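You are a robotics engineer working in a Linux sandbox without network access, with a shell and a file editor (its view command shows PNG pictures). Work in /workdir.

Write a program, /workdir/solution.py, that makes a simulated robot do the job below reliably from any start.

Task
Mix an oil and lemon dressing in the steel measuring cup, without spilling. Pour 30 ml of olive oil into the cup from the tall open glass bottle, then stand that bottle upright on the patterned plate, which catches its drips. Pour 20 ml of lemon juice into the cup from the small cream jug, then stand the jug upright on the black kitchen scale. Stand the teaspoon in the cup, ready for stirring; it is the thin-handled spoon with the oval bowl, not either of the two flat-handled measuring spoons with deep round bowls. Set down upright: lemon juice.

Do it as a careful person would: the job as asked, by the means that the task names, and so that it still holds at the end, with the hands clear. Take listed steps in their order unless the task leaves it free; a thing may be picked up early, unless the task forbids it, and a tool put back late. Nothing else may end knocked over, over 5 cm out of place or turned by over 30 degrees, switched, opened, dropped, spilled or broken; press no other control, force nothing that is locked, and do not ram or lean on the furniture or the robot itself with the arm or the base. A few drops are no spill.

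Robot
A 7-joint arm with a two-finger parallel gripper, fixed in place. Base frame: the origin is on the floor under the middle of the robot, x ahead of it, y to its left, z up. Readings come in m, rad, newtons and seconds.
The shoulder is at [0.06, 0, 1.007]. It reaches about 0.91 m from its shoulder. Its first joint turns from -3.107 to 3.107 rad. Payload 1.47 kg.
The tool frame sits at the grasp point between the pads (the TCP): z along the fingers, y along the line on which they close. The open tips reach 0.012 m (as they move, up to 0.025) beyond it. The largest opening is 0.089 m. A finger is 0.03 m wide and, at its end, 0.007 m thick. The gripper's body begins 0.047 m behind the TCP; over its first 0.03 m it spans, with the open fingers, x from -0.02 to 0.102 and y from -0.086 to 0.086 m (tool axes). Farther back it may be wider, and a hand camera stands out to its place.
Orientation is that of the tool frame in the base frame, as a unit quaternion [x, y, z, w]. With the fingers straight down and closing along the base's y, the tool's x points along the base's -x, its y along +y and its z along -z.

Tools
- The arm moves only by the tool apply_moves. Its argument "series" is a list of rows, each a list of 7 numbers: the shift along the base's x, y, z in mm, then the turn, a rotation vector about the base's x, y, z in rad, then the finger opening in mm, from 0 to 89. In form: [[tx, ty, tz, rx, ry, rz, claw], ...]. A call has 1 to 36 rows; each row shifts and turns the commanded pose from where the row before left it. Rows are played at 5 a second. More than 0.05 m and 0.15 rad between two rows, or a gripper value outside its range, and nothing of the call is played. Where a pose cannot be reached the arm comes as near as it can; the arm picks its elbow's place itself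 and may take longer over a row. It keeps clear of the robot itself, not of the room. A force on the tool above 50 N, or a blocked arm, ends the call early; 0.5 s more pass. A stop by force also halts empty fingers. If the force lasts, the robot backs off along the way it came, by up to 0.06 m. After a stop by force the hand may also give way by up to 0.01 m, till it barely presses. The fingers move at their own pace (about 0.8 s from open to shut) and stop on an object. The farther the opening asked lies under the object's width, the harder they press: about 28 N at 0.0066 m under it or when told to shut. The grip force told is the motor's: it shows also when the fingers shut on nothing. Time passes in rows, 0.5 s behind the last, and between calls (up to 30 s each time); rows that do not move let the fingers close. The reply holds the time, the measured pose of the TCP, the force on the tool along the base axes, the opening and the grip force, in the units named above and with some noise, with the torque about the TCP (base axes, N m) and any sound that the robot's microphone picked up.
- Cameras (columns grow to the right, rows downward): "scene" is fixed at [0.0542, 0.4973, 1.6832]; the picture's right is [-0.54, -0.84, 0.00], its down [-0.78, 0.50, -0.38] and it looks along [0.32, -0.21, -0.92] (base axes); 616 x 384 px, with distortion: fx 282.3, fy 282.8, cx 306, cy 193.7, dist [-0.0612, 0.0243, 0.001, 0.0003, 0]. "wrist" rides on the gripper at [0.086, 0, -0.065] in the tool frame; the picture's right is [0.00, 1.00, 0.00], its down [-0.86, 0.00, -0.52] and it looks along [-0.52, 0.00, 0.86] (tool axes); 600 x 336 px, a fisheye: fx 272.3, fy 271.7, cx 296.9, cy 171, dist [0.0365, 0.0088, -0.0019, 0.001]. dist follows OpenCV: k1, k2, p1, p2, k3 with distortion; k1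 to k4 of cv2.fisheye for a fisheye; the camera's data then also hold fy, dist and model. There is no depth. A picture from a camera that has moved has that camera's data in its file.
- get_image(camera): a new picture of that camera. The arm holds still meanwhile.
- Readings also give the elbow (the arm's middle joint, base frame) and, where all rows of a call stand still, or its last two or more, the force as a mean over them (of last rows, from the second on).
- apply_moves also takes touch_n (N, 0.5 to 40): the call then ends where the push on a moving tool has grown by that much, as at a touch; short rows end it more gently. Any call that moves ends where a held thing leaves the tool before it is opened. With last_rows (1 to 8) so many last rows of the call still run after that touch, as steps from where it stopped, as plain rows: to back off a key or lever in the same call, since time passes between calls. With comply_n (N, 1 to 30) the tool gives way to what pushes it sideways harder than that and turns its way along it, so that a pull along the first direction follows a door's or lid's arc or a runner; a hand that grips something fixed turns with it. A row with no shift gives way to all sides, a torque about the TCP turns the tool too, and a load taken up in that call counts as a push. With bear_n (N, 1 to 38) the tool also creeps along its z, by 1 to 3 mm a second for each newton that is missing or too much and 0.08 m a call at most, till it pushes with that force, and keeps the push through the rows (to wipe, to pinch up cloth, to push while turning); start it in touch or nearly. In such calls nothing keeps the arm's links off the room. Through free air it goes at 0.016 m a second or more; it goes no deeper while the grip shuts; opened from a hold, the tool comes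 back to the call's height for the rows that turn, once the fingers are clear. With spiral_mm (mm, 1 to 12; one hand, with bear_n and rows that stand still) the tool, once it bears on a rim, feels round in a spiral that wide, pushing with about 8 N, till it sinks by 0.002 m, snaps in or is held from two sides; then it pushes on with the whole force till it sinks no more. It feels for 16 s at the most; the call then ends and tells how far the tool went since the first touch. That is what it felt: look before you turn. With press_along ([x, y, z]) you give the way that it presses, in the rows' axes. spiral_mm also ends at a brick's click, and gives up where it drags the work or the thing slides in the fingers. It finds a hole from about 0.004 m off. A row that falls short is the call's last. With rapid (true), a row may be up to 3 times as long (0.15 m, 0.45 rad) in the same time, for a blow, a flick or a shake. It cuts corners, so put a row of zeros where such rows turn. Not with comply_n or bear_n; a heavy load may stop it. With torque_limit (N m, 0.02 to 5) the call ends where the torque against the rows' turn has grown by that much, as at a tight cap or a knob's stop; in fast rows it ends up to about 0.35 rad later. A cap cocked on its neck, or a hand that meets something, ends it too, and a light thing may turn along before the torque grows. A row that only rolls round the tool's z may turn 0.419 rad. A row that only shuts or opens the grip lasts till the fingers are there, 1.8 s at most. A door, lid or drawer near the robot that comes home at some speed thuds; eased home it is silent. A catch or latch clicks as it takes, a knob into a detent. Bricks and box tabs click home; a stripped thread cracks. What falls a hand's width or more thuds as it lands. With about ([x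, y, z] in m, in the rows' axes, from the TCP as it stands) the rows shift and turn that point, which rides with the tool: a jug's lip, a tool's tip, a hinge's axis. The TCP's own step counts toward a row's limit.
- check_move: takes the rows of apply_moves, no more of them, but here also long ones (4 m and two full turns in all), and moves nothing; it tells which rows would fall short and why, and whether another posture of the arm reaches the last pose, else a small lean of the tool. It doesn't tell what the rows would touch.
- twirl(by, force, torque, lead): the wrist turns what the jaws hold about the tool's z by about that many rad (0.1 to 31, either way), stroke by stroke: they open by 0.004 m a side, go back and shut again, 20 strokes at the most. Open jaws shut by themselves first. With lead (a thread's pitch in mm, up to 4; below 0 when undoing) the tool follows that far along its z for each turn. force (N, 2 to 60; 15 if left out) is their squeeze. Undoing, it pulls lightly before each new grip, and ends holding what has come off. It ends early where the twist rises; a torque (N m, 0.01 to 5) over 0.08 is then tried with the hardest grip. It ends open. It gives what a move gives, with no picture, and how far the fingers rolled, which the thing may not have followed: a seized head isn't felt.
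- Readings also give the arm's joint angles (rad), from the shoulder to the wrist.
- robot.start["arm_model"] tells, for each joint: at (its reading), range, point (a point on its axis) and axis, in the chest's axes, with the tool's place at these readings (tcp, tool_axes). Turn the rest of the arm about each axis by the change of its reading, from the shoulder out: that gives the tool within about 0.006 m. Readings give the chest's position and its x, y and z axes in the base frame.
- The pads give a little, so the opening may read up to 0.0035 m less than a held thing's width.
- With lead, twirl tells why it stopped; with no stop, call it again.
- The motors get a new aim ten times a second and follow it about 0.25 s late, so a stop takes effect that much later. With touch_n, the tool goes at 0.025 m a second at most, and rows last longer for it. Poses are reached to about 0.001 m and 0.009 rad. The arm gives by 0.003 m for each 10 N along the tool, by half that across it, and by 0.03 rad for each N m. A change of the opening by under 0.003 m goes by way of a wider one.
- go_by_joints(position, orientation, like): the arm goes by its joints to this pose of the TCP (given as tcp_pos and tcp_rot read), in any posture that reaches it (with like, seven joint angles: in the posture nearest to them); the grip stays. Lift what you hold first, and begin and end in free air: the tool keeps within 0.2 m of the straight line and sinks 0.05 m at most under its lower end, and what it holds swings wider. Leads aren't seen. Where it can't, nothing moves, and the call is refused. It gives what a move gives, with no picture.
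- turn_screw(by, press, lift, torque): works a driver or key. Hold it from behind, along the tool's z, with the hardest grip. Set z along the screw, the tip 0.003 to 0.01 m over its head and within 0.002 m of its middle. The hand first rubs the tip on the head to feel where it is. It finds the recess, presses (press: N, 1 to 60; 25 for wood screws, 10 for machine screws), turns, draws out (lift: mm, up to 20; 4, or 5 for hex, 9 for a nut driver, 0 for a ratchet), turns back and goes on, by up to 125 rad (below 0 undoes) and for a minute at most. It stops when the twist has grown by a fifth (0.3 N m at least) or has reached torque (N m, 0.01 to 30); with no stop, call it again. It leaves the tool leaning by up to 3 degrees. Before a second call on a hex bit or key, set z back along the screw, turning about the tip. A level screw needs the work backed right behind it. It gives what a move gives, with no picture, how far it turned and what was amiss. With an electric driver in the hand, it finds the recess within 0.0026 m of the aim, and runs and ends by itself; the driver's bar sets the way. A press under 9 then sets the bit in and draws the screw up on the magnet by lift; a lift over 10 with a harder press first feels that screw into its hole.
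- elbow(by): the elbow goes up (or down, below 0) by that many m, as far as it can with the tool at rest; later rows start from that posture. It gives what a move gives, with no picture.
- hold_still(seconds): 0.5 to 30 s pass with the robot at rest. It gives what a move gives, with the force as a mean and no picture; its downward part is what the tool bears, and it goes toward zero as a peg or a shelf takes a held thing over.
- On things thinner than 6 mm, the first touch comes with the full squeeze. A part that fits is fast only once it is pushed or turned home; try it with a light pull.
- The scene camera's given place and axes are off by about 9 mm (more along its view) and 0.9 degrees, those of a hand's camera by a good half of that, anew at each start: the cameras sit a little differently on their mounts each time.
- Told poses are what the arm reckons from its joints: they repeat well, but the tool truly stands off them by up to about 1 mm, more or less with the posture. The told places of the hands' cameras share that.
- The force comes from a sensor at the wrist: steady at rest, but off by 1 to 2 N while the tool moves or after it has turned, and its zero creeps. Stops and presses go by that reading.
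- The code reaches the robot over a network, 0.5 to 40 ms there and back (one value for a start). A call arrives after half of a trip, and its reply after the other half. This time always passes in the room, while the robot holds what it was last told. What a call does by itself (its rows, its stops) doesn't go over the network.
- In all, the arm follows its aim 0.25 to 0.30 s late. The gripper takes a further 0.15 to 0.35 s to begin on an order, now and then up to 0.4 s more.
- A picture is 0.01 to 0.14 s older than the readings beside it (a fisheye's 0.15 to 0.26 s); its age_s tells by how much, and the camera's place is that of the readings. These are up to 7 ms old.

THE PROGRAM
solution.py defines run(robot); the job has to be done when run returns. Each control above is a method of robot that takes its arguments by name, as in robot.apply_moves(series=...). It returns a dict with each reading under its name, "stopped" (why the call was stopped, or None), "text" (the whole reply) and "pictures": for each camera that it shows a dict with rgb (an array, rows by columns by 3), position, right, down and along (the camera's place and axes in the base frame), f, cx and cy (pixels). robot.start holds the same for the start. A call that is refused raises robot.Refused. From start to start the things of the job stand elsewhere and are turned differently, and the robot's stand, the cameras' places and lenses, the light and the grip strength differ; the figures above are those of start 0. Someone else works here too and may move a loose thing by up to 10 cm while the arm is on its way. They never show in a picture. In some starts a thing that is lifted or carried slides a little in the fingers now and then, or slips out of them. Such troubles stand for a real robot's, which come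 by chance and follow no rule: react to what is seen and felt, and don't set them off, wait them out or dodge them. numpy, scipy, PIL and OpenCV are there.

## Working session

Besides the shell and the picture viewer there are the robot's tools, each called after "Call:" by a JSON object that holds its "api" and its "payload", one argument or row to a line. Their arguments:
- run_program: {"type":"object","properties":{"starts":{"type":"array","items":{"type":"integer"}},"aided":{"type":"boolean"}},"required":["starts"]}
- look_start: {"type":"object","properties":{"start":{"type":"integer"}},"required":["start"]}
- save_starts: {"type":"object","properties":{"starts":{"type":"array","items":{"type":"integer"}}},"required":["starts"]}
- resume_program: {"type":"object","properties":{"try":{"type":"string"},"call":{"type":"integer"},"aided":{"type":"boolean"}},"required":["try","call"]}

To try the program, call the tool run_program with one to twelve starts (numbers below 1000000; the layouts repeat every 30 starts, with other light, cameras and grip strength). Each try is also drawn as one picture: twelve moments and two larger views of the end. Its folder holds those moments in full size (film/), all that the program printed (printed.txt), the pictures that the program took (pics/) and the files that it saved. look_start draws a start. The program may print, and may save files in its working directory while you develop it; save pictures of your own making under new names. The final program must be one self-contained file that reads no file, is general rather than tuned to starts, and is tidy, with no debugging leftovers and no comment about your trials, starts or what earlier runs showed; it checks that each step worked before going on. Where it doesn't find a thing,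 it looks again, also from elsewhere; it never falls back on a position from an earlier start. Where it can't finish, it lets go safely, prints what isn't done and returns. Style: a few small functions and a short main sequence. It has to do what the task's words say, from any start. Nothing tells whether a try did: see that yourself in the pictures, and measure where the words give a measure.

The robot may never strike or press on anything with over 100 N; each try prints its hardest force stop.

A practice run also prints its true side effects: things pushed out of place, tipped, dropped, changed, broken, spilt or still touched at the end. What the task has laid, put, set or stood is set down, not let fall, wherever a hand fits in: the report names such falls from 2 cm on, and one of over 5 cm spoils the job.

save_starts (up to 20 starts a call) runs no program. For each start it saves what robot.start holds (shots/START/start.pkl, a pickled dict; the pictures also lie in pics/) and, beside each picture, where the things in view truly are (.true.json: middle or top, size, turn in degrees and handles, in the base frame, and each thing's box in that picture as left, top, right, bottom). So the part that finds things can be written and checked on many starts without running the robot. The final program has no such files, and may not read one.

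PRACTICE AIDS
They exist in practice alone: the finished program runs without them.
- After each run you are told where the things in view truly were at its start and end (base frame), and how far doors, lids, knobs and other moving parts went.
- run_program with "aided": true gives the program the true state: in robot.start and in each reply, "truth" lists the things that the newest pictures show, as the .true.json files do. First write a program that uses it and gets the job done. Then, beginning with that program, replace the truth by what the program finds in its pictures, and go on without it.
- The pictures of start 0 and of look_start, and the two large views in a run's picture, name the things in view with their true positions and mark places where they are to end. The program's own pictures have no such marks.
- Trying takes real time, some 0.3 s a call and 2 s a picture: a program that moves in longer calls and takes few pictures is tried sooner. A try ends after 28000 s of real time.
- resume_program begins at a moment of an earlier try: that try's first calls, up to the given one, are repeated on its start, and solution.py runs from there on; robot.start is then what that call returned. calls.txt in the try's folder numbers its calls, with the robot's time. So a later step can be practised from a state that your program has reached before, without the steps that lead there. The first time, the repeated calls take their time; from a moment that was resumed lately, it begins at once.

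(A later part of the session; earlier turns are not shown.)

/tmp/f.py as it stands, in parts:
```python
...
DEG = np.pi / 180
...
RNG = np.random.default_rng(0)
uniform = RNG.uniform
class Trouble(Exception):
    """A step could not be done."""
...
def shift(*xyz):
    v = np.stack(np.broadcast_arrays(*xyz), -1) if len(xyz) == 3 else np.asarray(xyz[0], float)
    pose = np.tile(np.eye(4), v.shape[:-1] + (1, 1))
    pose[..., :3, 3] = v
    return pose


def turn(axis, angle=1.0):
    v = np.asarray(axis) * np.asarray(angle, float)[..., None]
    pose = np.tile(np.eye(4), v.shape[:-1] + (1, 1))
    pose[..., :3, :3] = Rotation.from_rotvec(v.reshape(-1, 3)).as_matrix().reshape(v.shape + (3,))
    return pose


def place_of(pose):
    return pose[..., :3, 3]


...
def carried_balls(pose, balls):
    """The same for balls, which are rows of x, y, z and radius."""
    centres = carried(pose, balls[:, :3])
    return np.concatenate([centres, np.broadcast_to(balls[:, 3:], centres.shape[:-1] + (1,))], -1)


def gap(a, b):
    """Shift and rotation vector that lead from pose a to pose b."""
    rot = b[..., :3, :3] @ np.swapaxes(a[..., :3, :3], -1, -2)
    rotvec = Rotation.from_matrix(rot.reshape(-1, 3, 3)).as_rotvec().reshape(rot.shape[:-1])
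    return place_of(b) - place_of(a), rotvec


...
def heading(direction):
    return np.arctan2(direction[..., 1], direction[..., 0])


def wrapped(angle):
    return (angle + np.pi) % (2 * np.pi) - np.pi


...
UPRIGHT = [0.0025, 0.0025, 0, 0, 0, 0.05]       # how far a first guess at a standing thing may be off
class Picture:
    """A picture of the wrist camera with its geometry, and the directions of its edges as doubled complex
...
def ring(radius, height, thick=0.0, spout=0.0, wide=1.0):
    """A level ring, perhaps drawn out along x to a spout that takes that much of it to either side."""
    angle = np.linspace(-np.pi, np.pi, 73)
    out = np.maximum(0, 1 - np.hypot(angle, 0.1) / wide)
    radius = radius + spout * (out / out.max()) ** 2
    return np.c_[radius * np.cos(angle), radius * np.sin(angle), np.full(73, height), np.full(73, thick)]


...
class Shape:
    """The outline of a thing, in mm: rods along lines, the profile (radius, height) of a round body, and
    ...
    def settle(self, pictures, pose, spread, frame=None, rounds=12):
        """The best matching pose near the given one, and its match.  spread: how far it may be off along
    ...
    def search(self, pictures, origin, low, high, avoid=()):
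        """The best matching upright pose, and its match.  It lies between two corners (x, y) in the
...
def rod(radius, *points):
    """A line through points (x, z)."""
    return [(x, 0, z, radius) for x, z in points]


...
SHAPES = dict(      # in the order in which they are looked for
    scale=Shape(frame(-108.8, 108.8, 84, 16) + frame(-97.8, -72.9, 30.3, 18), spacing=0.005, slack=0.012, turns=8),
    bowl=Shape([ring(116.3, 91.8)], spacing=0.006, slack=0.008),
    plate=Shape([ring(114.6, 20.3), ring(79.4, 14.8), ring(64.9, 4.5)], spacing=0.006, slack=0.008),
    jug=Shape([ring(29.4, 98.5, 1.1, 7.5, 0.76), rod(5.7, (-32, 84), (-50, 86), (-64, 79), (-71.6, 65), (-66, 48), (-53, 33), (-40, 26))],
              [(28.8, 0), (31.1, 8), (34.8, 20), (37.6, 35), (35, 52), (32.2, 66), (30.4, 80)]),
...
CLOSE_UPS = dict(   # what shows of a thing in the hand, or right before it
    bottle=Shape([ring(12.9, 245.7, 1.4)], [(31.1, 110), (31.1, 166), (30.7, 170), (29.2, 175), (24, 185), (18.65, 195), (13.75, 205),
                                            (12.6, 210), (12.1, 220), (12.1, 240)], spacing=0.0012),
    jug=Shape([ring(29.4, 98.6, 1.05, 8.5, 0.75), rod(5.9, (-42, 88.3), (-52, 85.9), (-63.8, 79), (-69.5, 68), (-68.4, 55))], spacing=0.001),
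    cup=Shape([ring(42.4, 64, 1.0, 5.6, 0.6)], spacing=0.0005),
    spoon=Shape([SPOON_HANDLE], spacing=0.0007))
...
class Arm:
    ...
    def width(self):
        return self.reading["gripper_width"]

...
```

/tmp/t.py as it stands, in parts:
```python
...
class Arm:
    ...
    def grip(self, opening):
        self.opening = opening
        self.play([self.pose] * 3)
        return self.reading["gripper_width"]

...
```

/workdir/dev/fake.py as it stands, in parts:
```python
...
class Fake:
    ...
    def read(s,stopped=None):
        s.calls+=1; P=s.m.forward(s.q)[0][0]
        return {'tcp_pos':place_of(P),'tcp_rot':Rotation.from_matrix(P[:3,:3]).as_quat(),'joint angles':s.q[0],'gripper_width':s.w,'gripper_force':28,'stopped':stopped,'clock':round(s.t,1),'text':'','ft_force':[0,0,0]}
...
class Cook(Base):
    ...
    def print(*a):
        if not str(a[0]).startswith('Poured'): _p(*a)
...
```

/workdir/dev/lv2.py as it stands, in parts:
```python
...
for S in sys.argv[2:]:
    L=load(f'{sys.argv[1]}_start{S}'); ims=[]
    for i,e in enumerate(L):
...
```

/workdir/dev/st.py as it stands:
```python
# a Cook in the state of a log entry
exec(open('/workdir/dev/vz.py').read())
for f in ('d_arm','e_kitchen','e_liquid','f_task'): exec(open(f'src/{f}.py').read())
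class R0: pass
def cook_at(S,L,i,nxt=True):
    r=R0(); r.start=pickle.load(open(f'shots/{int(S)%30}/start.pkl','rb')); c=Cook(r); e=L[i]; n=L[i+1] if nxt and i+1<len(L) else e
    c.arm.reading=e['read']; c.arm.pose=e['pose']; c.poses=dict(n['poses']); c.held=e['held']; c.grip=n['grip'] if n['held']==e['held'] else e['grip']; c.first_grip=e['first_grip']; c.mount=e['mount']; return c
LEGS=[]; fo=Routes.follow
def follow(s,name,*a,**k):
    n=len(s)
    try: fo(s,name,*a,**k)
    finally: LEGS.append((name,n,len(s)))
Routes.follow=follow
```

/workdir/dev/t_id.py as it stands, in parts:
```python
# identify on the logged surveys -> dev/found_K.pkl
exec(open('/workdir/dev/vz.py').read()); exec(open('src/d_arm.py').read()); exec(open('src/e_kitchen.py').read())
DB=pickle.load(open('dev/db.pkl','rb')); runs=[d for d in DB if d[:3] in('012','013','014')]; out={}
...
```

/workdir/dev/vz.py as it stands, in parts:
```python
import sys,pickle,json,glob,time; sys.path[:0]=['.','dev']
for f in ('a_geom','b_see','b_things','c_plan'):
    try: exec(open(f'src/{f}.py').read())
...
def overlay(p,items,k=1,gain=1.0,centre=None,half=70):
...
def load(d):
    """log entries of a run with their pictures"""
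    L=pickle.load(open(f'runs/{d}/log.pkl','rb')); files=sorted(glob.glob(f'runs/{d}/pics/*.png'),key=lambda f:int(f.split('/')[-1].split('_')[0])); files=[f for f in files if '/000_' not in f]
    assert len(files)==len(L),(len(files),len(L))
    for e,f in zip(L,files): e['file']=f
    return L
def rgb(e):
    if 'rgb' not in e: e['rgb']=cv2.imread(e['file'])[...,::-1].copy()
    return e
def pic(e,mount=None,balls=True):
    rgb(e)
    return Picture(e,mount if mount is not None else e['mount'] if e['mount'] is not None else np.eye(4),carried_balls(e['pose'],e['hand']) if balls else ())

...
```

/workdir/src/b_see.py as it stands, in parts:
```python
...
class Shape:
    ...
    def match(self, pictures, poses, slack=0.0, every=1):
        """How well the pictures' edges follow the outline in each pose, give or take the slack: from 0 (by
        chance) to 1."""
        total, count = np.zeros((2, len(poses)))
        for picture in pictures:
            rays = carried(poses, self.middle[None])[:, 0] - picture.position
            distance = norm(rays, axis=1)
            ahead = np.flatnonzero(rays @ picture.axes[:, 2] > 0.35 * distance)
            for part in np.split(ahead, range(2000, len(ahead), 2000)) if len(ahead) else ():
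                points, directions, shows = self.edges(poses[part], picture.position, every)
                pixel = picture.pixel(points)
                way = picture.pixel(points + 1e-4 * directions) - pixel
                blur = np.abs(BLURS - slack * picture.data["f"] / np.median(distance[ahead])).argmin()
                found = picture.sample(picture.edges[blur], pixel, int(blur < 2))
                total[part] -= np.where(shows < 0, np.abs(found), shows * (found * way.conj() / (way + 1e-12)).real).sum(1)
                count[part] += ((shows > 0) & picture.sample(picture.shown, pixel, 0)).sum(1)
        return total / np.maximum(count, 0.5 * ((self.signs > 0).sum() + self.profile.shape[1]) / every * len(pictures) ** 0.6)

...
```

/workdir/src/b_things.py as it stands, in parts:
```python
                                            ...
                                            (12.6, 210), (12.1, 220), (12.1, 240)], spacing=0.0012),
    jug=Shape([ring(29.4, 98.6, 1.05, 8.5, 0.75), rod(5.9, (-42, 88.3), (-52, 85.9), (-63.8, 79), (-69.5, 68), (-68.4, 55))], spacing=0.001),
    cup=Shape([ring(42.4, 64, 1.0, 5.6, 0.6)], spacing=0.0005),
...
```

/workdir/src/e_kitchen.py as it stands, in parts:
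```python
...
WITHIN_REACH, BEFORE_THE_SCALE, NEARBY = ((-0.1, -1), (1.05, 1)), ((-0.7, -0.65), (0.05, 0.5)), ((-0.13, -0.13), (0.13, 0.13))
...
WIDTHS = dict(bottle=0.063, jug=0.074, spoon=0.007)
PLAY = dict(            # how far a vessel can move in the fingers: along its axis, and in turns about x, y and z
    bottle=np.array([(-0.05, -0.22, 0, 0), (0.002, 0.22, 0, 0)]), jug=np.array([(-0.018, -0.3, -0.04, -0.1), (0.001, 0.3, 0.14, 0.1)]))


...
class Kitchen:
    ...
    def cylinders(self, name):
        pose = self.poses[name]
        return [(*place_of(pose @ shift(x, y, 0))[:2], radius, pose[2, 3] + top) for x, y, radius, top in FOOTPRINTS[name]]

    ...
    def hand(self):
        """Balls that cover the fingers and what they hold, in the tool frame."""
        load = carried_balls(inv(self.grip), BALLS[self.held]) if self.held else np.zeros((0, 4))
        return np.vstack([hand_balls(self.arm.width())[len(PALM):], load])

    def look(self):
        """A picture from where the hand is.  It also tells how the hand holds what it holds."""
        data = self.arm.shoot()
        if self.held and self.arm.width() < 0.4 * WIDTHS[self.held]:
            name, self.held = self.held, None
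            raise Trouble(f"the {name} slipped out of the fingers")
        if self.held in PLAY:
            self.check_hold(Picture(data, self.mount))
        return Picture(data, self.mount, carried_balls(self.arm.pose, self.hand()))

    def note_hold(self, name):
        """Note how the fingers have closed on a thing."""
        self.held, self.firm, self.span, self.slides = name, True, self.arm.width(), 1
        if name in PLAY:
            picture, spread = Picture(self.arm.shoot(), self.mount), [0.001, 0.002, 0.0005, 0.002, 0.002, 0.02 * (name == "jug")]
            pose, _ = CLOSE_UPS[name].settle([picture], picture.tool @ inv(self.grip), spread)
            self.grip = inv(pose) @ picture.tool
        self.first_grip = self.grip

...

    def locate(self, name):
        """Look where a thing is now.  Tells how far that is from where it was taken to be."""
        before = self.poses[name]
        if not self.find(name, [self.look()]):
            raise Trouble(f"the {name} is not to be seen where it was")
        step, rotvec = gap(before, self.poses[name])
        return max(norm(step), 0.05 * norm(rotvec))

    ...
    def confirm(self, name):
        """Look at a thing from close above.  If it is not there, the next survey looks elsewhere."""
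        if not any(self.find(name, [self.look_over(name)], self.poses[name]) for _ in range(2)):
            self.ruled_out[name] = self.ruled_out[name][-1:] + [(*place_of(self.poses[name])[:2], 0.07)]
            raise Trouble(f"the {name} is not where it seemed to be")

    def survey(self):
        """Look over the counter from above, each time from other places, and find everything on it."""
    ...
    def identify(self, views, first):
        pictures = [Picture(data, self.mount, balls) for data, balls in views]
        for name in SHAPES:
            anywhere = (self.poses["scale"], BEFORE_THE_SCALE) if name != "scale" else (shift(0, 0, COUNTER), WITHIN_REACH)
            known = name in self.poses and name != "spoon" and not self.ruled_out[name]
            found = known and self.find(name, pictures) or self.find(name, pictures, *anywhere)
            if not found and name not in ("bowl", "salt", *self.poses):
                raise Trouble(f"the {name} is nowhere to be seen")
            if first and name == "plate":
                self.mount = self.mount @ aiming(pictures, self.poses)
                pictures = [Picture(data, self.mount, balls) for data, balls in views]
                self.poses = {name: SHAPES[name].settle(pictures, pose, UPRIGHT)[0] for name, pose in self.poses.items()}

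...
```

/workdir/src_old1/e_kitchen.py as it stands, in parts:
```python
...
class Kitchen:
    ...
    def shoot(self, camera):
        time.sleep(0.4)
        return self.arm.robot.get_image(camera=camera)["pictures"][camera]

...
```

View /workdir/v/s.png

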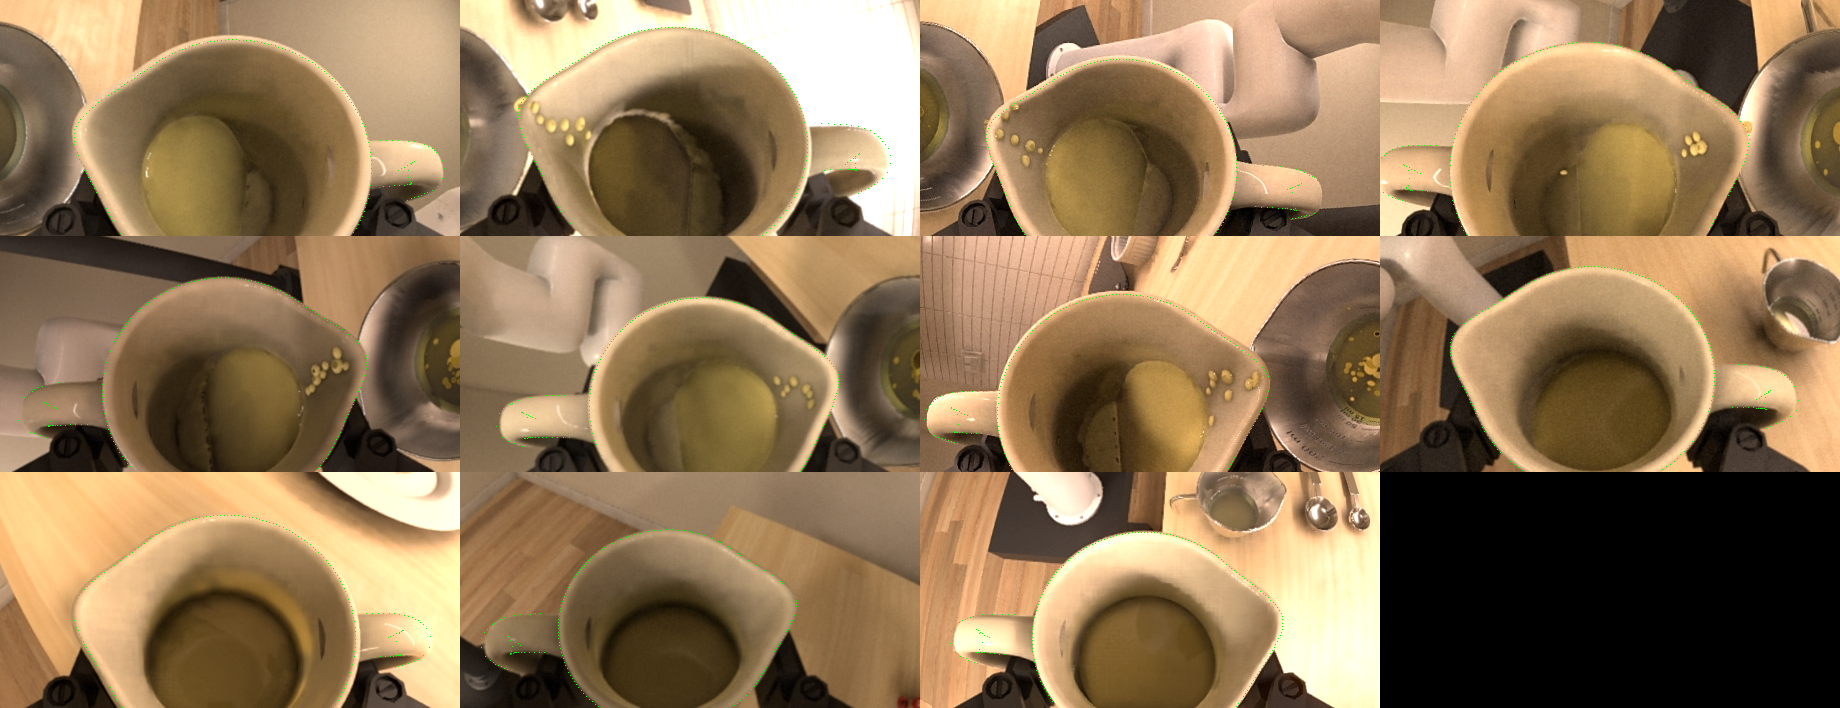

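```bash
cd /workdir && cp -r src src_old2 && python3 - <<'E'
import re
def sub(f,a,b,n=1):
    s=open(f'src/{f}.py').read(); assert s.count(a)>=1,(f,a); open(f'src/{f}.py','w').write(s.replace(a,b) if n==0 else s.replace(a,b,n))
sub('b_things','''    jug=Shape([ring(29.4, 98.6, 1.05, 8.5, 0.75), rod(5.9, (-42, 88.3), (-52, 85.9), (-63.8, 79), (-69.5, 68), (-68.4, 55))], spacing=0.001),''',
'''    jug=Shape([ring(30.35, 100.1, 0, 8.2, 0.7), rod(6.4, (-40, 88), (-50, 87.3), (-60.8, 81.6), (-70.3, 68.9), (-69.6, 56))], spacing=0.001),''')
sub('b_see','0.5 * ((self.signs > 0).sum() + self.profile.shape[1]) / every * len(pictures) ** 0.6)','0.7 * ((self.signs > 0).sum() + self.profile.shape[1]) / every * len(pictures) ** 0.45)')
sub('e_kitchen','''PLAY = dict(            # how far a vessel can move in the fingers: along its axis, and in turns about x, y and z
    bottle=np.array([(-0.05, -0.22, 0, 0), (0.002, 0.22, 0, 0)]), jug=np.array([(-0.018, -0.3, -0.04, -0.1), (0.001, 0.3, 0.14, 0.1)]))''',
'''PLAY = dict(            # how far a vessel can move in the fingers: along its axis, and in turns about x, y and z
    bottle=np.array([(-0.075, -0.3, 0, 0), (0.002, 0.3, 0, 0)]), jug=np.array([(-0.016, -0.55, -0.03, -0.1), (0.001, 0.55, 0.15, 0.1)]))
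PINCH = dict(bottle=0, jug=-0.014)      # where the pads bear on it, counted from their middle''')
s=open('src/e_kitchen.py').read()
a=s.index('    def look(self):'); b=s.index('    def locate(self, name):')
s=s[:a]+'''    def from_the_side(self):
        return self.held and self.first_grip[2, 2] > -0.8

    def look(self):
        """A picture from where the hand is.  It also tells how the hand holds what it holds."""
        data = self.arm.shoot()
        if self.held and self.arm.width() < 0.4 * WIDTHS[self.held]:
            name, self.held = self.held, None
            del self.poses[name]
            raise Trouble(f"the {name} slipped out of the fingers")
        if self.from_the_side():
            self.check_hold(Picture(data, self.mount))
        return Picture(data, self.mount, carried_balls(self.arm.pose, self.hand()))

    def note_hold(self, name):
        """Note how the fingers have closed on a thing."""
        self.held, self.first_grip, self.firm, self.span, self.slides = name, self.grip, True, self.arm.width(), 0
        if self.from_the_side():
            picture, spread = Picture(self.arm.shoot(), self.mount), [0.0005, 0.001, 0.0005, 0.002, 0.002, 0.02 * (name == "jug")]
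            poses = picture.tool @ inv(self.grip) @ shift(RNG.normal(0, (0.0005, 0.003, 0.0005), (500, 3)))
            self.grip = self.first_grip = inv(CLOSE_UPS[name].pick([picture], poses, 0.0005, spread)[0]) @ picture.tool

    def check_hold(self, picture):
        """Follow a vessel that slides or pivots in the fingers."""
        def guesses(grip, part):
            middle, change = shift(0, 0, grip[2, 3] + PINCH[self.held]), part * uniform(*play, (2500, 4))
            return tool @ inv(grip) @ middle @ turn(change[:, 1:]) @ shift(0, 0, change[:, 0]) @ inv(middle)

        shape, tool, play = CLOSE_UPS[self.held], picture.tool, PLAY[self.held]
        poses, spread = np.vstack([guesses(self.first_grip, 1), guesses(self.grip, 0.35)]), [0.0003, 0.0003, 0.001, *(0.015 * (play[1, 1:] > 0))]
        pose, match = shape.pick([picture], poses, 0.0005, spread, shift(0, 0, self.grip[2, 3] + PINCH[self.held]))
        still = shape.settle([picture], tool @ inv(self.grip), [0.0003, 0.0003, 0.0003, 0, 0, 0], rounds=4)[1]
        if match > 0.3 and (match > still + 0.08 or self.has_shifted()):
            self.grip, self.span, self.slides = inv(pose) @ tool, self.arm.width(), self.slides + 1
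        self.firm = max(match, still) > 0.3 and self.grip[2, 3] - self.first_grip[2, 3] < dict(bottle=0.035, jug=0.015)[self.held]

    def has_shifted(self):
        return abs(self.arm.width() - self.span) > 0.0003

    def need_firm_hold(self):
        if not self.firm:
            raise Trouble(f"the {self.held} has slid too far in the fingers")

    def find(self, name, pictures, origin=None, area=NEARBY):
        """Search an area for a thing, near its last place unless told otherwise.  Tells whether it is there."""
        shape, last = SHAPES[name], self.poses[name] if origin is None else origin
        beside = [other for other, pose in self.poses.items() if other not in (name, self.held) and abs(pose[2, 3] - last[2, 3]) < 0.002]
        avoid = [(x, y, radius + 0.015) for other in beside for x, y, radius, _ in self.cylinders(other)]
        pose, match = shape.search(pictures, last, *area, avoid + self.ruled_out[name])
        least = 0.4 if name == "spoon" and len(pictures) == 1 else 0.28
        if origin is None:
            unmoved, _ = shape.settle(pictures, last, UPRIGHT)
            trust = shape.trust(pictures, unmoved)
            if trust > max(least, match * (0.88 if norm(gap(last, pose)[0]) < 0.05 else 0.65)):
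                pose, match = unmoved, trust
        if match < least:
            return False
        spin = wrapped(heading(last[:3, 0]) - heading(pose[:3, 0]))
        self.poses[name] = pose @ turn(Z, dict(scale=np.pi * (abs(spin) > np.pi / 2), bottle=spin).get(name, 0))
        return True

'''+s[b:]
open('src/e_kitchen.py','w').write(s)
sub('e_kitchen','''            known = name in self.poses and name != "spoon" and not self.ruled_out[name]
            found = known and self.find(name, pictures) or self.find(name, pictures, *anywhere)
''','''            found = self.find(name, pictures, *(anywhere if name not in self.poses or self.ruled_out[name] else ()))
''')
sub('e_kitchen','''            raise Trouble(f"the {name} is not where it seemed to be")
''','''            raise Trouble(f"the {name} is not where it seemed to be")
        self.ruled_out[name] = []
''')
E
cat > dev/t_hold.py <<'E'
# replay of the hold tracking: python3 dev/t_hold.py RUN START...
exec(open('/workdir/dev/st.py').read())
M=[0]; pk=Shape.pick
def pick(s,*a): r=pk(s,*a); M[0]=r[1]; return r
Shape.pick=pick; ims=[]
for S in sys.argv[2:]:
    L=load(f'{sys.argv[1]}_start{S}'); c=None; t=time.time(); n=0
    for i,e in enumerate(L):
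        if e['held'] not in PLAY or 'turn' in e['tag']: continue
        n+=1
        if e['tag'].endswith('note_hold'):
            c=cook_at(S,L,i,False); c.arm.shoot=lambda:rgb(e); g=c.grip; c.note_hold(e['held']); print('\n',S,e['held'],'%.2f'%M[0],(place_of(c.grip)*1000).round(1),end=' '); lo=1; continue
        c.arm.reading=e['read']; g=c.grip; p=pic(e,balls=False); c.check_hold(p); lo=min(lo,M[0])
        if c.grip is not g or M[0]<.45:
            print('| %d %.2f dz%.0f %s w%.1f'%(i,M[0],1000*(c.grip[2,3]-c.first_grip[2,3]),' '.join('%.1f'%x for x in gap(c.first_grip,c.grip)[1][:1+2*(c.held=='jug')]/DEG),1000*c.arm.width()),end=' ')
            if c.held=='jug' or c.grip[2,3]>.16: ims.append(overlay(p,[(CLOSE_UPS[c.held],p.tool@inv(c.grip),(0,255,0))],1,1.2)[80:,100:520]); cv2.putText(ims[-1],f'{S}:{i}',(3,12),0,.45,(0,255,255))
    print('  (%.2f s each)'%((time.time()-t)/n),end='')
ims=ims[-16:]
while len(ims)%4: ims.append(ims[0]*0)
if ims: cv2.imwrite('v/s.png',np.vstack([np.hstack(ims[i:i+4]) for i in range(0,len(ims),4)]))
E
export OMP_NUM_THREADS=1; python3 dev/t_hold.py 015 1 2 4 5 10 13 7 > /tmp/o1 & python3 dev/t_hold.py 015 3 15 27 9 22; wait; cat /tmp/o1
```

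```text
 3 bottle 0.71 [ -0.2  -0.9 118.5] | 17 0.71 dz4 -1.3 w61.2 | 19 0.69 dz7 -1.9 w61.2 | 24 0.61 dz14 -3.2 w61.2 | 27 0.57 dz17 -3.8 w61.2 | 28 0.57 dz19 -6.2 w61.2 | 31 0.37 dz22 -9.4 w61.2 
 3 bottle 0.68 [ -0.2  -1.5 117.6] | 40 0.64 dz2 -0.4 w63.2 
 3 jug 0.63 [ 0.7 -0.4 59.5] | 53 0.72 dz2 0.2 -3.6 -0.2 w72.7 | 60 0.66 dz5 -2.8 -5.9 0.7 w71.6   (0.49 s each)
 15 bottle 0.60 [  0.1   0.  118. ] 
 15 bottle 0.66 [ -0.1   1.3 117.7] 
 15 bottle 0.57 [ -0.   -1.3 119.2] 
 15 jug 0.65 [-0.3  0.3 59. ] | 55 0.53 dz4 1.3 -1.0 -1.3 w71.3 | 61 0.51 dz6 -0.7 -3.3 -1.3 w70.4 | 63 0.70 dz7 -4.6 -4.4 -0.6 w69.5   (0.47 s each)
 27 bottle 0.62 [ -0.1   6.1 117.5] 
 27 bottle 0.69 [ -0.1  -2.9 118.5] | 27 0.54 dz41 -2.6 w62.0 | 28 0.49 dz44 -6.0 w61.6 | 29 0.36 dz53 -0.8 w61.6 | 30 0.38 dz53 -0.8 w61.6 | 31 0.39 dz53 -0.8 w61.6 | 32 0.40 dz53 -0.8 w61.6 | 33 0.39 dz53 -0.8 w61.6 | 34 0.40 dz53 -0.8 w61.6 | 35 0.41 dz53 -0.8 w61.6 | 36 0.39 dz53 -0.8 w61.6 | 37 0.38 dz53 -0.8 w61.6 | 38 0.42 dz53 -0.8 w61.6 
 27 bottle 0.70 [  0.   -1.3 117.8] | 62 0.70 dz5 -1.1 w61.2 
 27 bottle 0.68 [  0.3   0.1 117.7] | 78 0.54 dz6 1.9 w61.2 
 27 jug 0.62 [ 0.2  0.9 58.2] | 95 0.75 dz5 2.0 -0.3 -0.7 w71.5 | 101 0.77 dz8 4.9 -2.6 -2.0 w70.4 | 104 0.76 dz9 4.8 -5.0 -1.8 w70.4   (0.61 s each)
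 9 bottle 0.66 [ -0.   -0.3 118.6] | 16 0.80 dz0 -0.1 w61.2 | 20 0.76 dz7 -1.8 w61.2 | 24 0.68 dz15 -1.2 w61.2 
 9 bottle 0.60 [ -0.4  -0.2 118.2] | 34 0.43 dz50 -15.4 w61.6 | 35 0.52 dz40 -0.3 w61.6 | 36 0.45 dz40 -0.3 w61.6 
 9 jug 0.70 [-0.1  1.2 60. ] | 44 0.70 dz7 -10.4 -7.3 2.3 w69.8 | 45 0.70 dz9 -11.8 -8.4 2.9 w69.8 | 53 0.66 dz8 -19.3 -7.8 3.1 w69.1   (0.56 s each)
 22 bottle 0.53 [  0.1  -0.7 119.1] | 17 0.52 dz17 -2.7 w64.8 | 18 0.72 dz18 2.5 w61.2 | 19 0.65 dz22 1.4 w61.5 | 20 0.67 dz23 -0.1 w61.2 | 23 0.66 dz22 4.1 w61.2 
 22 bottle 0.63 [  0.1   3.2 118.2] | 40 0.60 dz2 0.8 w62.4 | 41 0.62 dz12 2.0 w61.2 | 48 0.60 dz10 2.7 w61.2 | 50 0.68 dz15 6.7 w61.2 | 51 0.62 dz18 8.6 w61.2 
 22 bottle 0.70 [ -0.1   2.2 118.6] 
 22 jug 0.73 [ 0.4 -1.1 58.5] | 78 0.73 dz7 0.3 -4.9 -0.3 w70.0 | 79 0.69 dz10 10.5 -5.4 -4.1 w69.5 | 82 0.71 dz10 10.0 -5.9 -4.7 w69.2 | 87 0.70 dz10 13.3 -5.6 -4.0 w69.2   (0.58 s each)
 1 bottle 0.63 [  1.5  -3.2 120.6] 
 1 bottle 0.70 [  0.2  -2.6 118.3] 
 1 bottle 0.66 [ -0.    1.5 118.9] 
 1 jug 0.62 [ 0.4 -1.3 59.3] | 58 0.73 dz2 -1.2 -3.2 0.8 w72.4   (0.46 s each)
 2 bottle 0.63 [ -0.   -0.3 118. ] 
 2 bottle 0.75 [  0.2   0.9 118.5] 
 2 bottle 0.65 [ -0.1  -2.2 117.8] 
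 2 jug 0.78 [-0.2  0.2 58.8]   (0.46 s each)
 4 bottle 0.64 [  0.2  -3.1 118.2] | 19 0.67 dz-0 0.1 w61.5 
 4 bottle 0.75 [  0.1   0.3 118.4] 
 4 jug 0.65 [ 0.4 -0.4 59.3]   (0.52 s each)
 5 bottle 0.69 [ -0.   -1.2 118.1] 
 5 bottle 0.74 [ -0.1   1.1 117.8] 
 5 jug 0.56 [ 0.8 -1.6 60.1]   (0.58 s each)
 10 bottle 0.56 [ -0.3  -1.  119.2] 
 10 bottle 0.70 [ -0.6   2.8 119. ] 
 10 bottle 0.70 [ -0.1   1.8 117.9] 
 10 jug 0.71 [ 0.9 -0.4 60.2]   (0.56 s each)
 13 bottle 0.66 [ -0.2   0.  117.3] 
 13 bottle 0.66 [  0.2  -2.4 117.3] 
 13 bottle 0.72 [ -0.2   2.4 119.1] 
 13 jug 0.65 [ 0.5 -0.3 58.7] | 66 0.65 dz-1 -0.4 0.1 -0.5 w73.1   (0.53 s each)
 7 bottle 0.56 [  0.   -0.7 119.1] | 15 0.61 dz0 -0.5 w61.5 | 17 0.60 dz3 -1.7 w61.2 | 23 0.63 dz8 -2.5 w61.2 | 24 0.54 dz11 -2.1 w61.2 | 25 0.61 dz15 -2.6 w61.2 
 7 bottle 0.65 [  0.1  -2.2 118.6] | 34 0.57 dz5 1.1 w63.3 | 37 0.55 dz9 -0.7 w62.7   (0.60 s each)
```

```bash
cd /workdir; ls; cat mk.sh; wc -l src/*; cat src/a_geom.py src/b_see.py
```

```text
dev
mk.sh
mont.py
pics
rect.py
runs
shots
solution.py
src
src_old1
src_old2
start0
t1.py
t2.py
t3.py
t4.py
t5.py
v
vs.py
zoom.py
cat src/a_geom.py src/b_see.py src/b_things.py src/c_plan.py src/d_arm.py src/e_kitchen.py src/e_liquid.py src/f_task.py "$@"
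   88 src/a_geom.py
  177 src/b_see.py
   49 src/b_things.py
  195 src/c_plan.py
   75 src/d_arm.py
  190 src/e_kitchen.py
   98 src/e_liquid.py
  372 src/f_task.py
 1244 total
"""Mix an oil and lemon dressing in the steel measuring cup.

Things are found by fitting their outlines to the pictures.  Each handling (grasp, carry, pour, set
down) is chosen from many sampled routes, played through on a model of the arm.  The liquids are dosed
in small pours, with the level in the cup measured after each.  Lengths are in m, angles in rad.
"""
import time
from dataclasses import dataclass

import cv2
import numpy as np
from numpy.linalg import inv, norm
from scipy import interpolate, ndimage
from scipy.spatial.transform import Rotation

X, Y, Z = np.eye(3)
DEG = np.pi / 180
COUNTER = 0.9
RNG = np.random.default_rng(0)
uniform = RNG.uniform


class Trouble(Exception):
    """A step could not be done."""


class NoWay(Trouble):
    def __str__(self):
        return "the arm has no clear way"


# ---------------------------------------------------------------- poses (4 x 4, singly or in batches)

def shift(*xyz):
    v = np.stack(np.broadcast_arrays(*xyz), -1) if len(xyz) == 3 else np.asarray(xyz[0], float)
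    pose = np.tile(np.eye(4), v.shape[:-1] + (1, 1))
    pose[..., :3, 3] = v
    return pose


def turn(axis, angle=1.0):
    v = np.asarray(axis) * np.asarray(angle, float)[..., None]
    pose = np.tile(np.eye(4), v.shape[:-1] + (1, 1))
    pose[..., :3, :3] = Rotation.from_rotvec(v.reshape(-1, 3)).as_matrix().reshape(v.shape + (3,))
    return pose


def place_of(pose):
    return pose[..., :3, 3]


def carried(pose, points):
    """Points given in the frame of a pose, in the base frame."""
    return points @ np.swapaxes(pose[..., :3, :3], -1, -2) + place_of(pose)[..., None, :]


def carried_balls(pose, balls):
    """The same for balls, which are rows of x, y, z and radius."""
    centres = carried(pose, balls[:, :3])
    return np.concatenate([centres, np.broadcast_to(balls[:, 3:], centres.shape[:-1] + (1,))], -1)


def gap(a, b):
    """Shift and rotation vector that lead from pose a to pose b."""
    rot = b[..., :3, :3] @ np.swapaxes(a[..., :3, :3], -1, -2)
    rotvec = Rotation.from_matrix(rot.reshape(-1, 3, 3)).as_rotvec().reshape(rot.shape[:-1])
    return place_of(b) - place_of(a), rotvec


def moved(pose, step, rotvec):
    out = turn(rotvec) @ pose
    out[..., :3, 3] = place_of(pose) + step
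    return out


def heading(direction):
    return np.arctan2(direction[..., 1], direction[..., 0])


def wrapped(angle):
    return (angle + np.pi) % (2 * np.pi) - np.pi


def pointing(azimuth, pitch):
    """The tool pointing along an azimuth, pitch below level, with its camera on top."""
    return turn(Z, azimuth) @ turn(Y, np.pi / 2 + pitch) @ turn(Z, np.pi)


# ---------------------------------------------------------------- pictures, and outlines fitted to them

CAMERA = shift(0.0864, 0, -0.0642) @ turn(Y, -31.1 * DEG) @ turn(Z, np.pi / 2)
BLURS = np.array([0.4, 1, 2, 3.5, 6])
UPRIGHT = [0.0025, 0.0025, 0, 0, 0, 0.05]       # how far a first guess at a standing thing may be off


class Picture:
    """A picture of the wrist camera with its geometry, and the directions of its edges as doubled complex
    angles.  What the balls (x, y, z, radius) hide is left out."""

    def __init__(self, data, correction=np.eye(4), balls=()):
        self.data, self.told = data, shift(data["position"])
        self.told[:3, :3] = np.transpose([data["right"], data["down"], data["along"]])
        self.tool = self.told @ inv(CAMERA)
        self.axes, self.position = (self.told @ correction)[:3, :3], place_of(self.told @ correction)
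        self.colour = np.log(cv2.GaussianBlur(data["rgb"].astype(np.float32), (0, 0), 0.7) + 12)
        rows, columns = np.indices(self.colour.shape[:2])
        pixels = columns + 1j * rows
        self.shown = np.abs(pixels - data["cx"] - 1j * data["cy"]) < 1.12 * data["f"]
        for *centre, radius in balls:
            size = 1.1 * data["f"] * np.arcsin(min(1, radius / norm(centre - self.position)))
            self.shown &= np.abs(pixels - self.pixel(np.array(centre))) > size
        slope = (cv2.Scharr(self.colour, -1, 1, 0) + 1j * cv2.Scharr(self.colour, -1, 0, 1)) / 32
        energy = (np.abs(slope) ** 2).sum(2)
        edges = self.shown * (slope ** 2).sum(2) / (energy + 12 * np.median(energy))
        self.edges = [ndimage.gaussian_filter(edges, blur) for blur in BLURS]

    def pixel(self, points):
        """Where points appear, as column + 1j * row."""
        x, y, z = np.moveaxis((points - self.position) @ self.axes, -1, 0)
        k, off = self.data["dist"], np.sqrt(x * x + y * y) + 1e-9
        t = np.arctan2(off, z)
        t2 = np.minimum(t * t, 2)
        scale = t / off * (1 + t2 * (k[0] + t2 * (k[1] + t2 * (k[2] + t2 * k[3]))))
        return self.data["cx"] + self.data["f"] * scale * x + 1j * (self.data["cy"] + self.data["fy"] * scale * y)

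    @staticmethod
    def sample(layer, pixel, order=1):
        return ndimage.map_coordinates(layer, [pixel.imag, pixel.real], order=order)


def spaced(line, spacing):
    """Evenly spaced rows along a line of rows (x, y, z, radius) given in mm, and its direction at each."""
    line = np.array(line, float) / 1000
    ends = np.r_[0, np.cumsum(norm(np.diff(line[:, :3], axis=0), axis=1))]
    curve, along = interpolate.PchipInterpolator(ends, line), np.arange(spacing / 2, ends[-1], spacing)
    return curve(along), curve(along, 1)[:, :3]


def ring(radius, height, thick=0.0, spout=0.0, wide=1.0):
    """A level ring, perhaps drawn out along x to a spout that takes that much of it to either side."""
    angle = np.linspace(-np.pi, np.pi, 73)
    out = np.maximum(0, 1 - np.hypot(angle, 0.1) / wide)
    radius = radius + spout * (out / out.max()) ** 2
    return np.c_[radius * np.cos(angle), radius * np.sin(angle), np.full(73, height), np.full(73, thick)]


def mirrored(line):
    return [line, np.array(line) * (1, -1, 1, 1)]


class Shape:
    """The outline of a thing, in mm: rods along lines, the profile (radius, height) of a round body, and
    lines beside it that are bare of edges.  A search first tries its core, in so many turns, every slack m."""

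    def __init__(self, lines, profile=None, bare=(), spacing=0.002, slack=0.005, core=None, turns=1):
        parts = [spaced(line, spacing) for line in [*lines, *bare]]
        self.rods, self.directions = (np.vstack(part) for part in zip(*parts))
        self.signs = np.concatenate([np.full(len(rods), 1 if k < len(lines) else -1) for k, (rods, _) in enumerate(parts)])
        self.profile, self.slack, self.core, self.turns = np.zeros((3, 0)), slack, core or self, turns
        self.middle = self.rods[:, :3].mean(0)
        if profile:
            radius, height = np.array(profile).T / 1000
            curve, height = interpolate.PchipInterpolator(height, radius), np.linspace(height[0], height[-1], 2000)
            length = height + 0.03 * np.cumsum(np.abs(np.gradient(np.arctan(curve(height, 1)))))
            height = np.interp(np.arange(length[0], length[-1], spacing), length, height)
            self.profile = np.array([height, curve(height), curve(height, 1)])
            self.middle = Z * height.mean()

    def edges(self, poses, eye, every):
        """The outline's points and directions as seen from the eye, and how each of them counts."""
        rods, back = self.rods[::every], poses[:, :3, :3].swapaxes(1, 2)
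        points, directions = carried(poses, rods[:, :3]), self.directions[::every] @ back
        side = np.cross(directions, points - eye)
        points += side * (rods[:, 3] * (-1) ** np.arange(len(rods)) / norm(side, axis=2))[..., None]
        parts = [(points, directions, np.broadcast_to(self.signs[::every], points.shape[:2]))]
        height, radius, slope = self.profile[:, ::every]
        x, y, z = np.einsum("nji,ni->jn", back, eye - place_of(poses))[..., None]
        cosine = (radius + slope * (z - height)) / (np.hypot(x, y) + 1e-9)
        for side in (-1, 1):
            angle = np.arctan2(y, x) + side * np.arccos(np.clip(cosine, -1, 1))
            out = np.stack([np.cos(angle), np.sin(angle), 0 * angle], -1)
            points = carried(poses, out * radius[:, None] + Z * height[:, None])
            parts.append((points, np.cross((out - Z * slope[:, None]) @ back, points - eye), np.abs(cosine) < 1))
        return (np.concatenate(part, 1) for part in zip(*parts))

    def match(self, pictures, poses, slack=0.0, every=1):
        """How well the pictures' edges follow the outline in each pose, give or take the slack: from 0 (by
        chance) to 1."""
        total, count = np.zeros((2, len(poses)))
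        for picture in pictures:
            rays = carried(poses, self.middle[None])[:, 0] - picture.position
            distance = norm(rays, axis=1)
            ahead = np.flatnonzero(rays @ picture.axes[:, 2] > 0.35 * distance)
            for part in np.split(ahead, range(2000, len(ahead), 2000)) if len(ahead) else ():
                points, directions, shows = self.edges(poses[part], picture.position, every)
                pixel = picture.pixel(points)
                way = picture.pixel(points + 1e-4 * directions) - pixel
                blur = np.abs(BLURS - slack * picture.data["f"] / np.median(distance[ahead])).argmin()
                found = picture.sample(picture.edges[blur], pixel, int(blur < 2))
                total[part] -= np.where(shows < 0, np.abs(found), shows * (found * way.conj() / (way + 1e-12)).real).sum(1)
                count[part] += ((shows > 0) & picture.sample(picture.shown, pixel, 0)).sum(1)
        return total / np.maximum(count, 0.7 * ((self.signs > 0).sum() + self.profile.shape[1]) / every * len(pictures) ** 0.45)

    def settle(self, pictures, pose, spread, frame=None, rounds=12):
        """The best matching pose near the given one, and its match.  spread: how far it may be off along
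        x, y and z and in its turns about them, in the given frame or else its own."""
        mean, scatter, weights = np.zeros(6), np.diag(spread), np.linspace(2, 0, 12) / 12
        frame = pose if frame is None else frame
        for left in np.linspace(1, 0, rounds):
            change = mean + RNG.normal(0, 1, (200, len(scatter))) @ scatter
            poses = frame @ turn(change[:, 3:]) @ shift(change[:, :3]) @ inv(frame) @ pose
            match = self.match(pictures, poses, 0.6 * max(spread[:3]) * left ** 3, 3 if left > 0.3 else 1)
            best = change[np.argsort(0.002 * ((change / np.maximum(spread, 1e-9)) ** 2).sum(1) - match)[:12]]
            mean, scatter = weights @ best, (best - mean) * np.sqrt(weights)[:, None]
        return poses[match.argmax()], match.max()

    def pick(self, pictures, poses, slack, spread, middle=np.eye(4)):
        """The best matching pose near any of the given ones, and its match.  It turns about the middle."""
        best = poses[np.argsort(-self.match(pictures, poses, slack, 2))[:4]]
        return max((self.settle(pictures, pose, spread, pose @ middle, 9) for pose in best), key=lambda fit: fit[1])

    def search(self, pictures, origin, low, high, avoid=()):
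        """The best matching upright pose, and its match.  It lies between two corners (x, y) in the
        frame of the origin, and outside the circles (x, y, radius) to avoid."""
        def best(shape, poses, count, slack, by_turn=1):
            poses = poses[np.argsort(-shape.match(pictures, poses, slack, 5))]
            cells = np.c_[place_of(poses) / (2 * self.slack), by_turn * 2 * heading(poses[:, :3, 0])].round()
            return poses[np.sort(np.unique(cells, axis=0, return_index=True)[1])[:count]]

        slack = min(self.slack, np.sqrt(np.prod(np.subtract(high, low)) / 8000))
        x, y, spin = np.mgrid[low[0]:high[0]:slack, low[1]:high[1]:slack, :self.turns].reshape(3, -1)
        poses = origin @ shift(x, y, 0) @ turn(Z, (spin + uniform(0, 1, len(x))) * np.pi / self.turns)
        for x, y, radius in avoid:
            poses = poses[norm(place_of(poses)[:, :2] - (x, y), axis=1) > radius]
        poses = best(self.core, poses, 150, slack, 0)[:, None] @ turn(Z, np.arange(0, 360, 5) * DEG)
        for count, slack in ((100, slack), (25, 0.5 * slack)):
            jitter = RNG.normal(0, 0.7, (50, 3)) * (slack, slack, 15 * slack)
            poses = best(self, poses.reshape(-1, 4, 4), count, slack)[:, None] @ shift(jitter * (1, 1, 0)) @ turn(Z, jitter[:, 2])
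        poses = [self.settle(pictures, pose, UPRIGHT, rounds=8)[0] for pose in best(self, poses.reshape(-1, 4, 4), 6, slack / 2)]
        pose = max(poses, key=lambda pose: self.trust(pictures, pose) + self.match(pictures, pose[None])[0])
        pose, _ = self.pick(pictures, pose @ turn(Z, np.arange(0, 360, 12) * DEG), 0.001, UPRIGHT)
        return pose, self.trust(pictures, pose)

    def trust(self, pictures, pose):
        """The mean match of an upright pose in the three pictures that show most of it, which need not
        quite agree on its place."""
        def hidden(picture):
            pixel = picture.pixel(carried(pose, self.rods[:, :3]))
            return norm(place_of(pose) - picture.position) - picture.sample(picture.shown, pixel, 0).mean()

        return np.mean([self.settle([picture], pose, UPRIGHT, rounds=7)[1] for picture in sorted(pictures, key=hidden)[:3]])


FINGERS = Shape(mirrored([(15, 52.9, -26, 0), (15, 52.9, -5, 0)]) + mirrored([(15, 52, -3, 0), (15, 52, 12.1, 0)])
                + mirrored([(15, 52, 12.1, 0), (15, 46, 12.1, 0)]) + mirrored([(13, 44.5, 11.8, 0), (-13.9, 44.5, 11.8, 0)])
                + mirrored([(-13.9, 44.5, 11.8, 0), (-13.9, 44.5, -20, 0)]), spacing=0.001)


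def mounting(pictures):
    """How the wrist camera stands off its told pose, by where the open fingers appear in its pictures."""
    picture, tool = pictures[0], pictures[0].tool
    picture.edges = [np.mean(layers, 0) for layers in zip(*(each.edges for each in pictures))]
    poses = tool @ shift(RNG.normal(0, 0.006, (5000, 3)))
    seen, _ = FINGERS.settle([picture], poses[FINGERS.match([picture], poses, 0.001, 3).argmax()], [0.002] * 6, rounds=18)
    return inv(picture.told) @ tool @ inv(seen) @ picture.told
```

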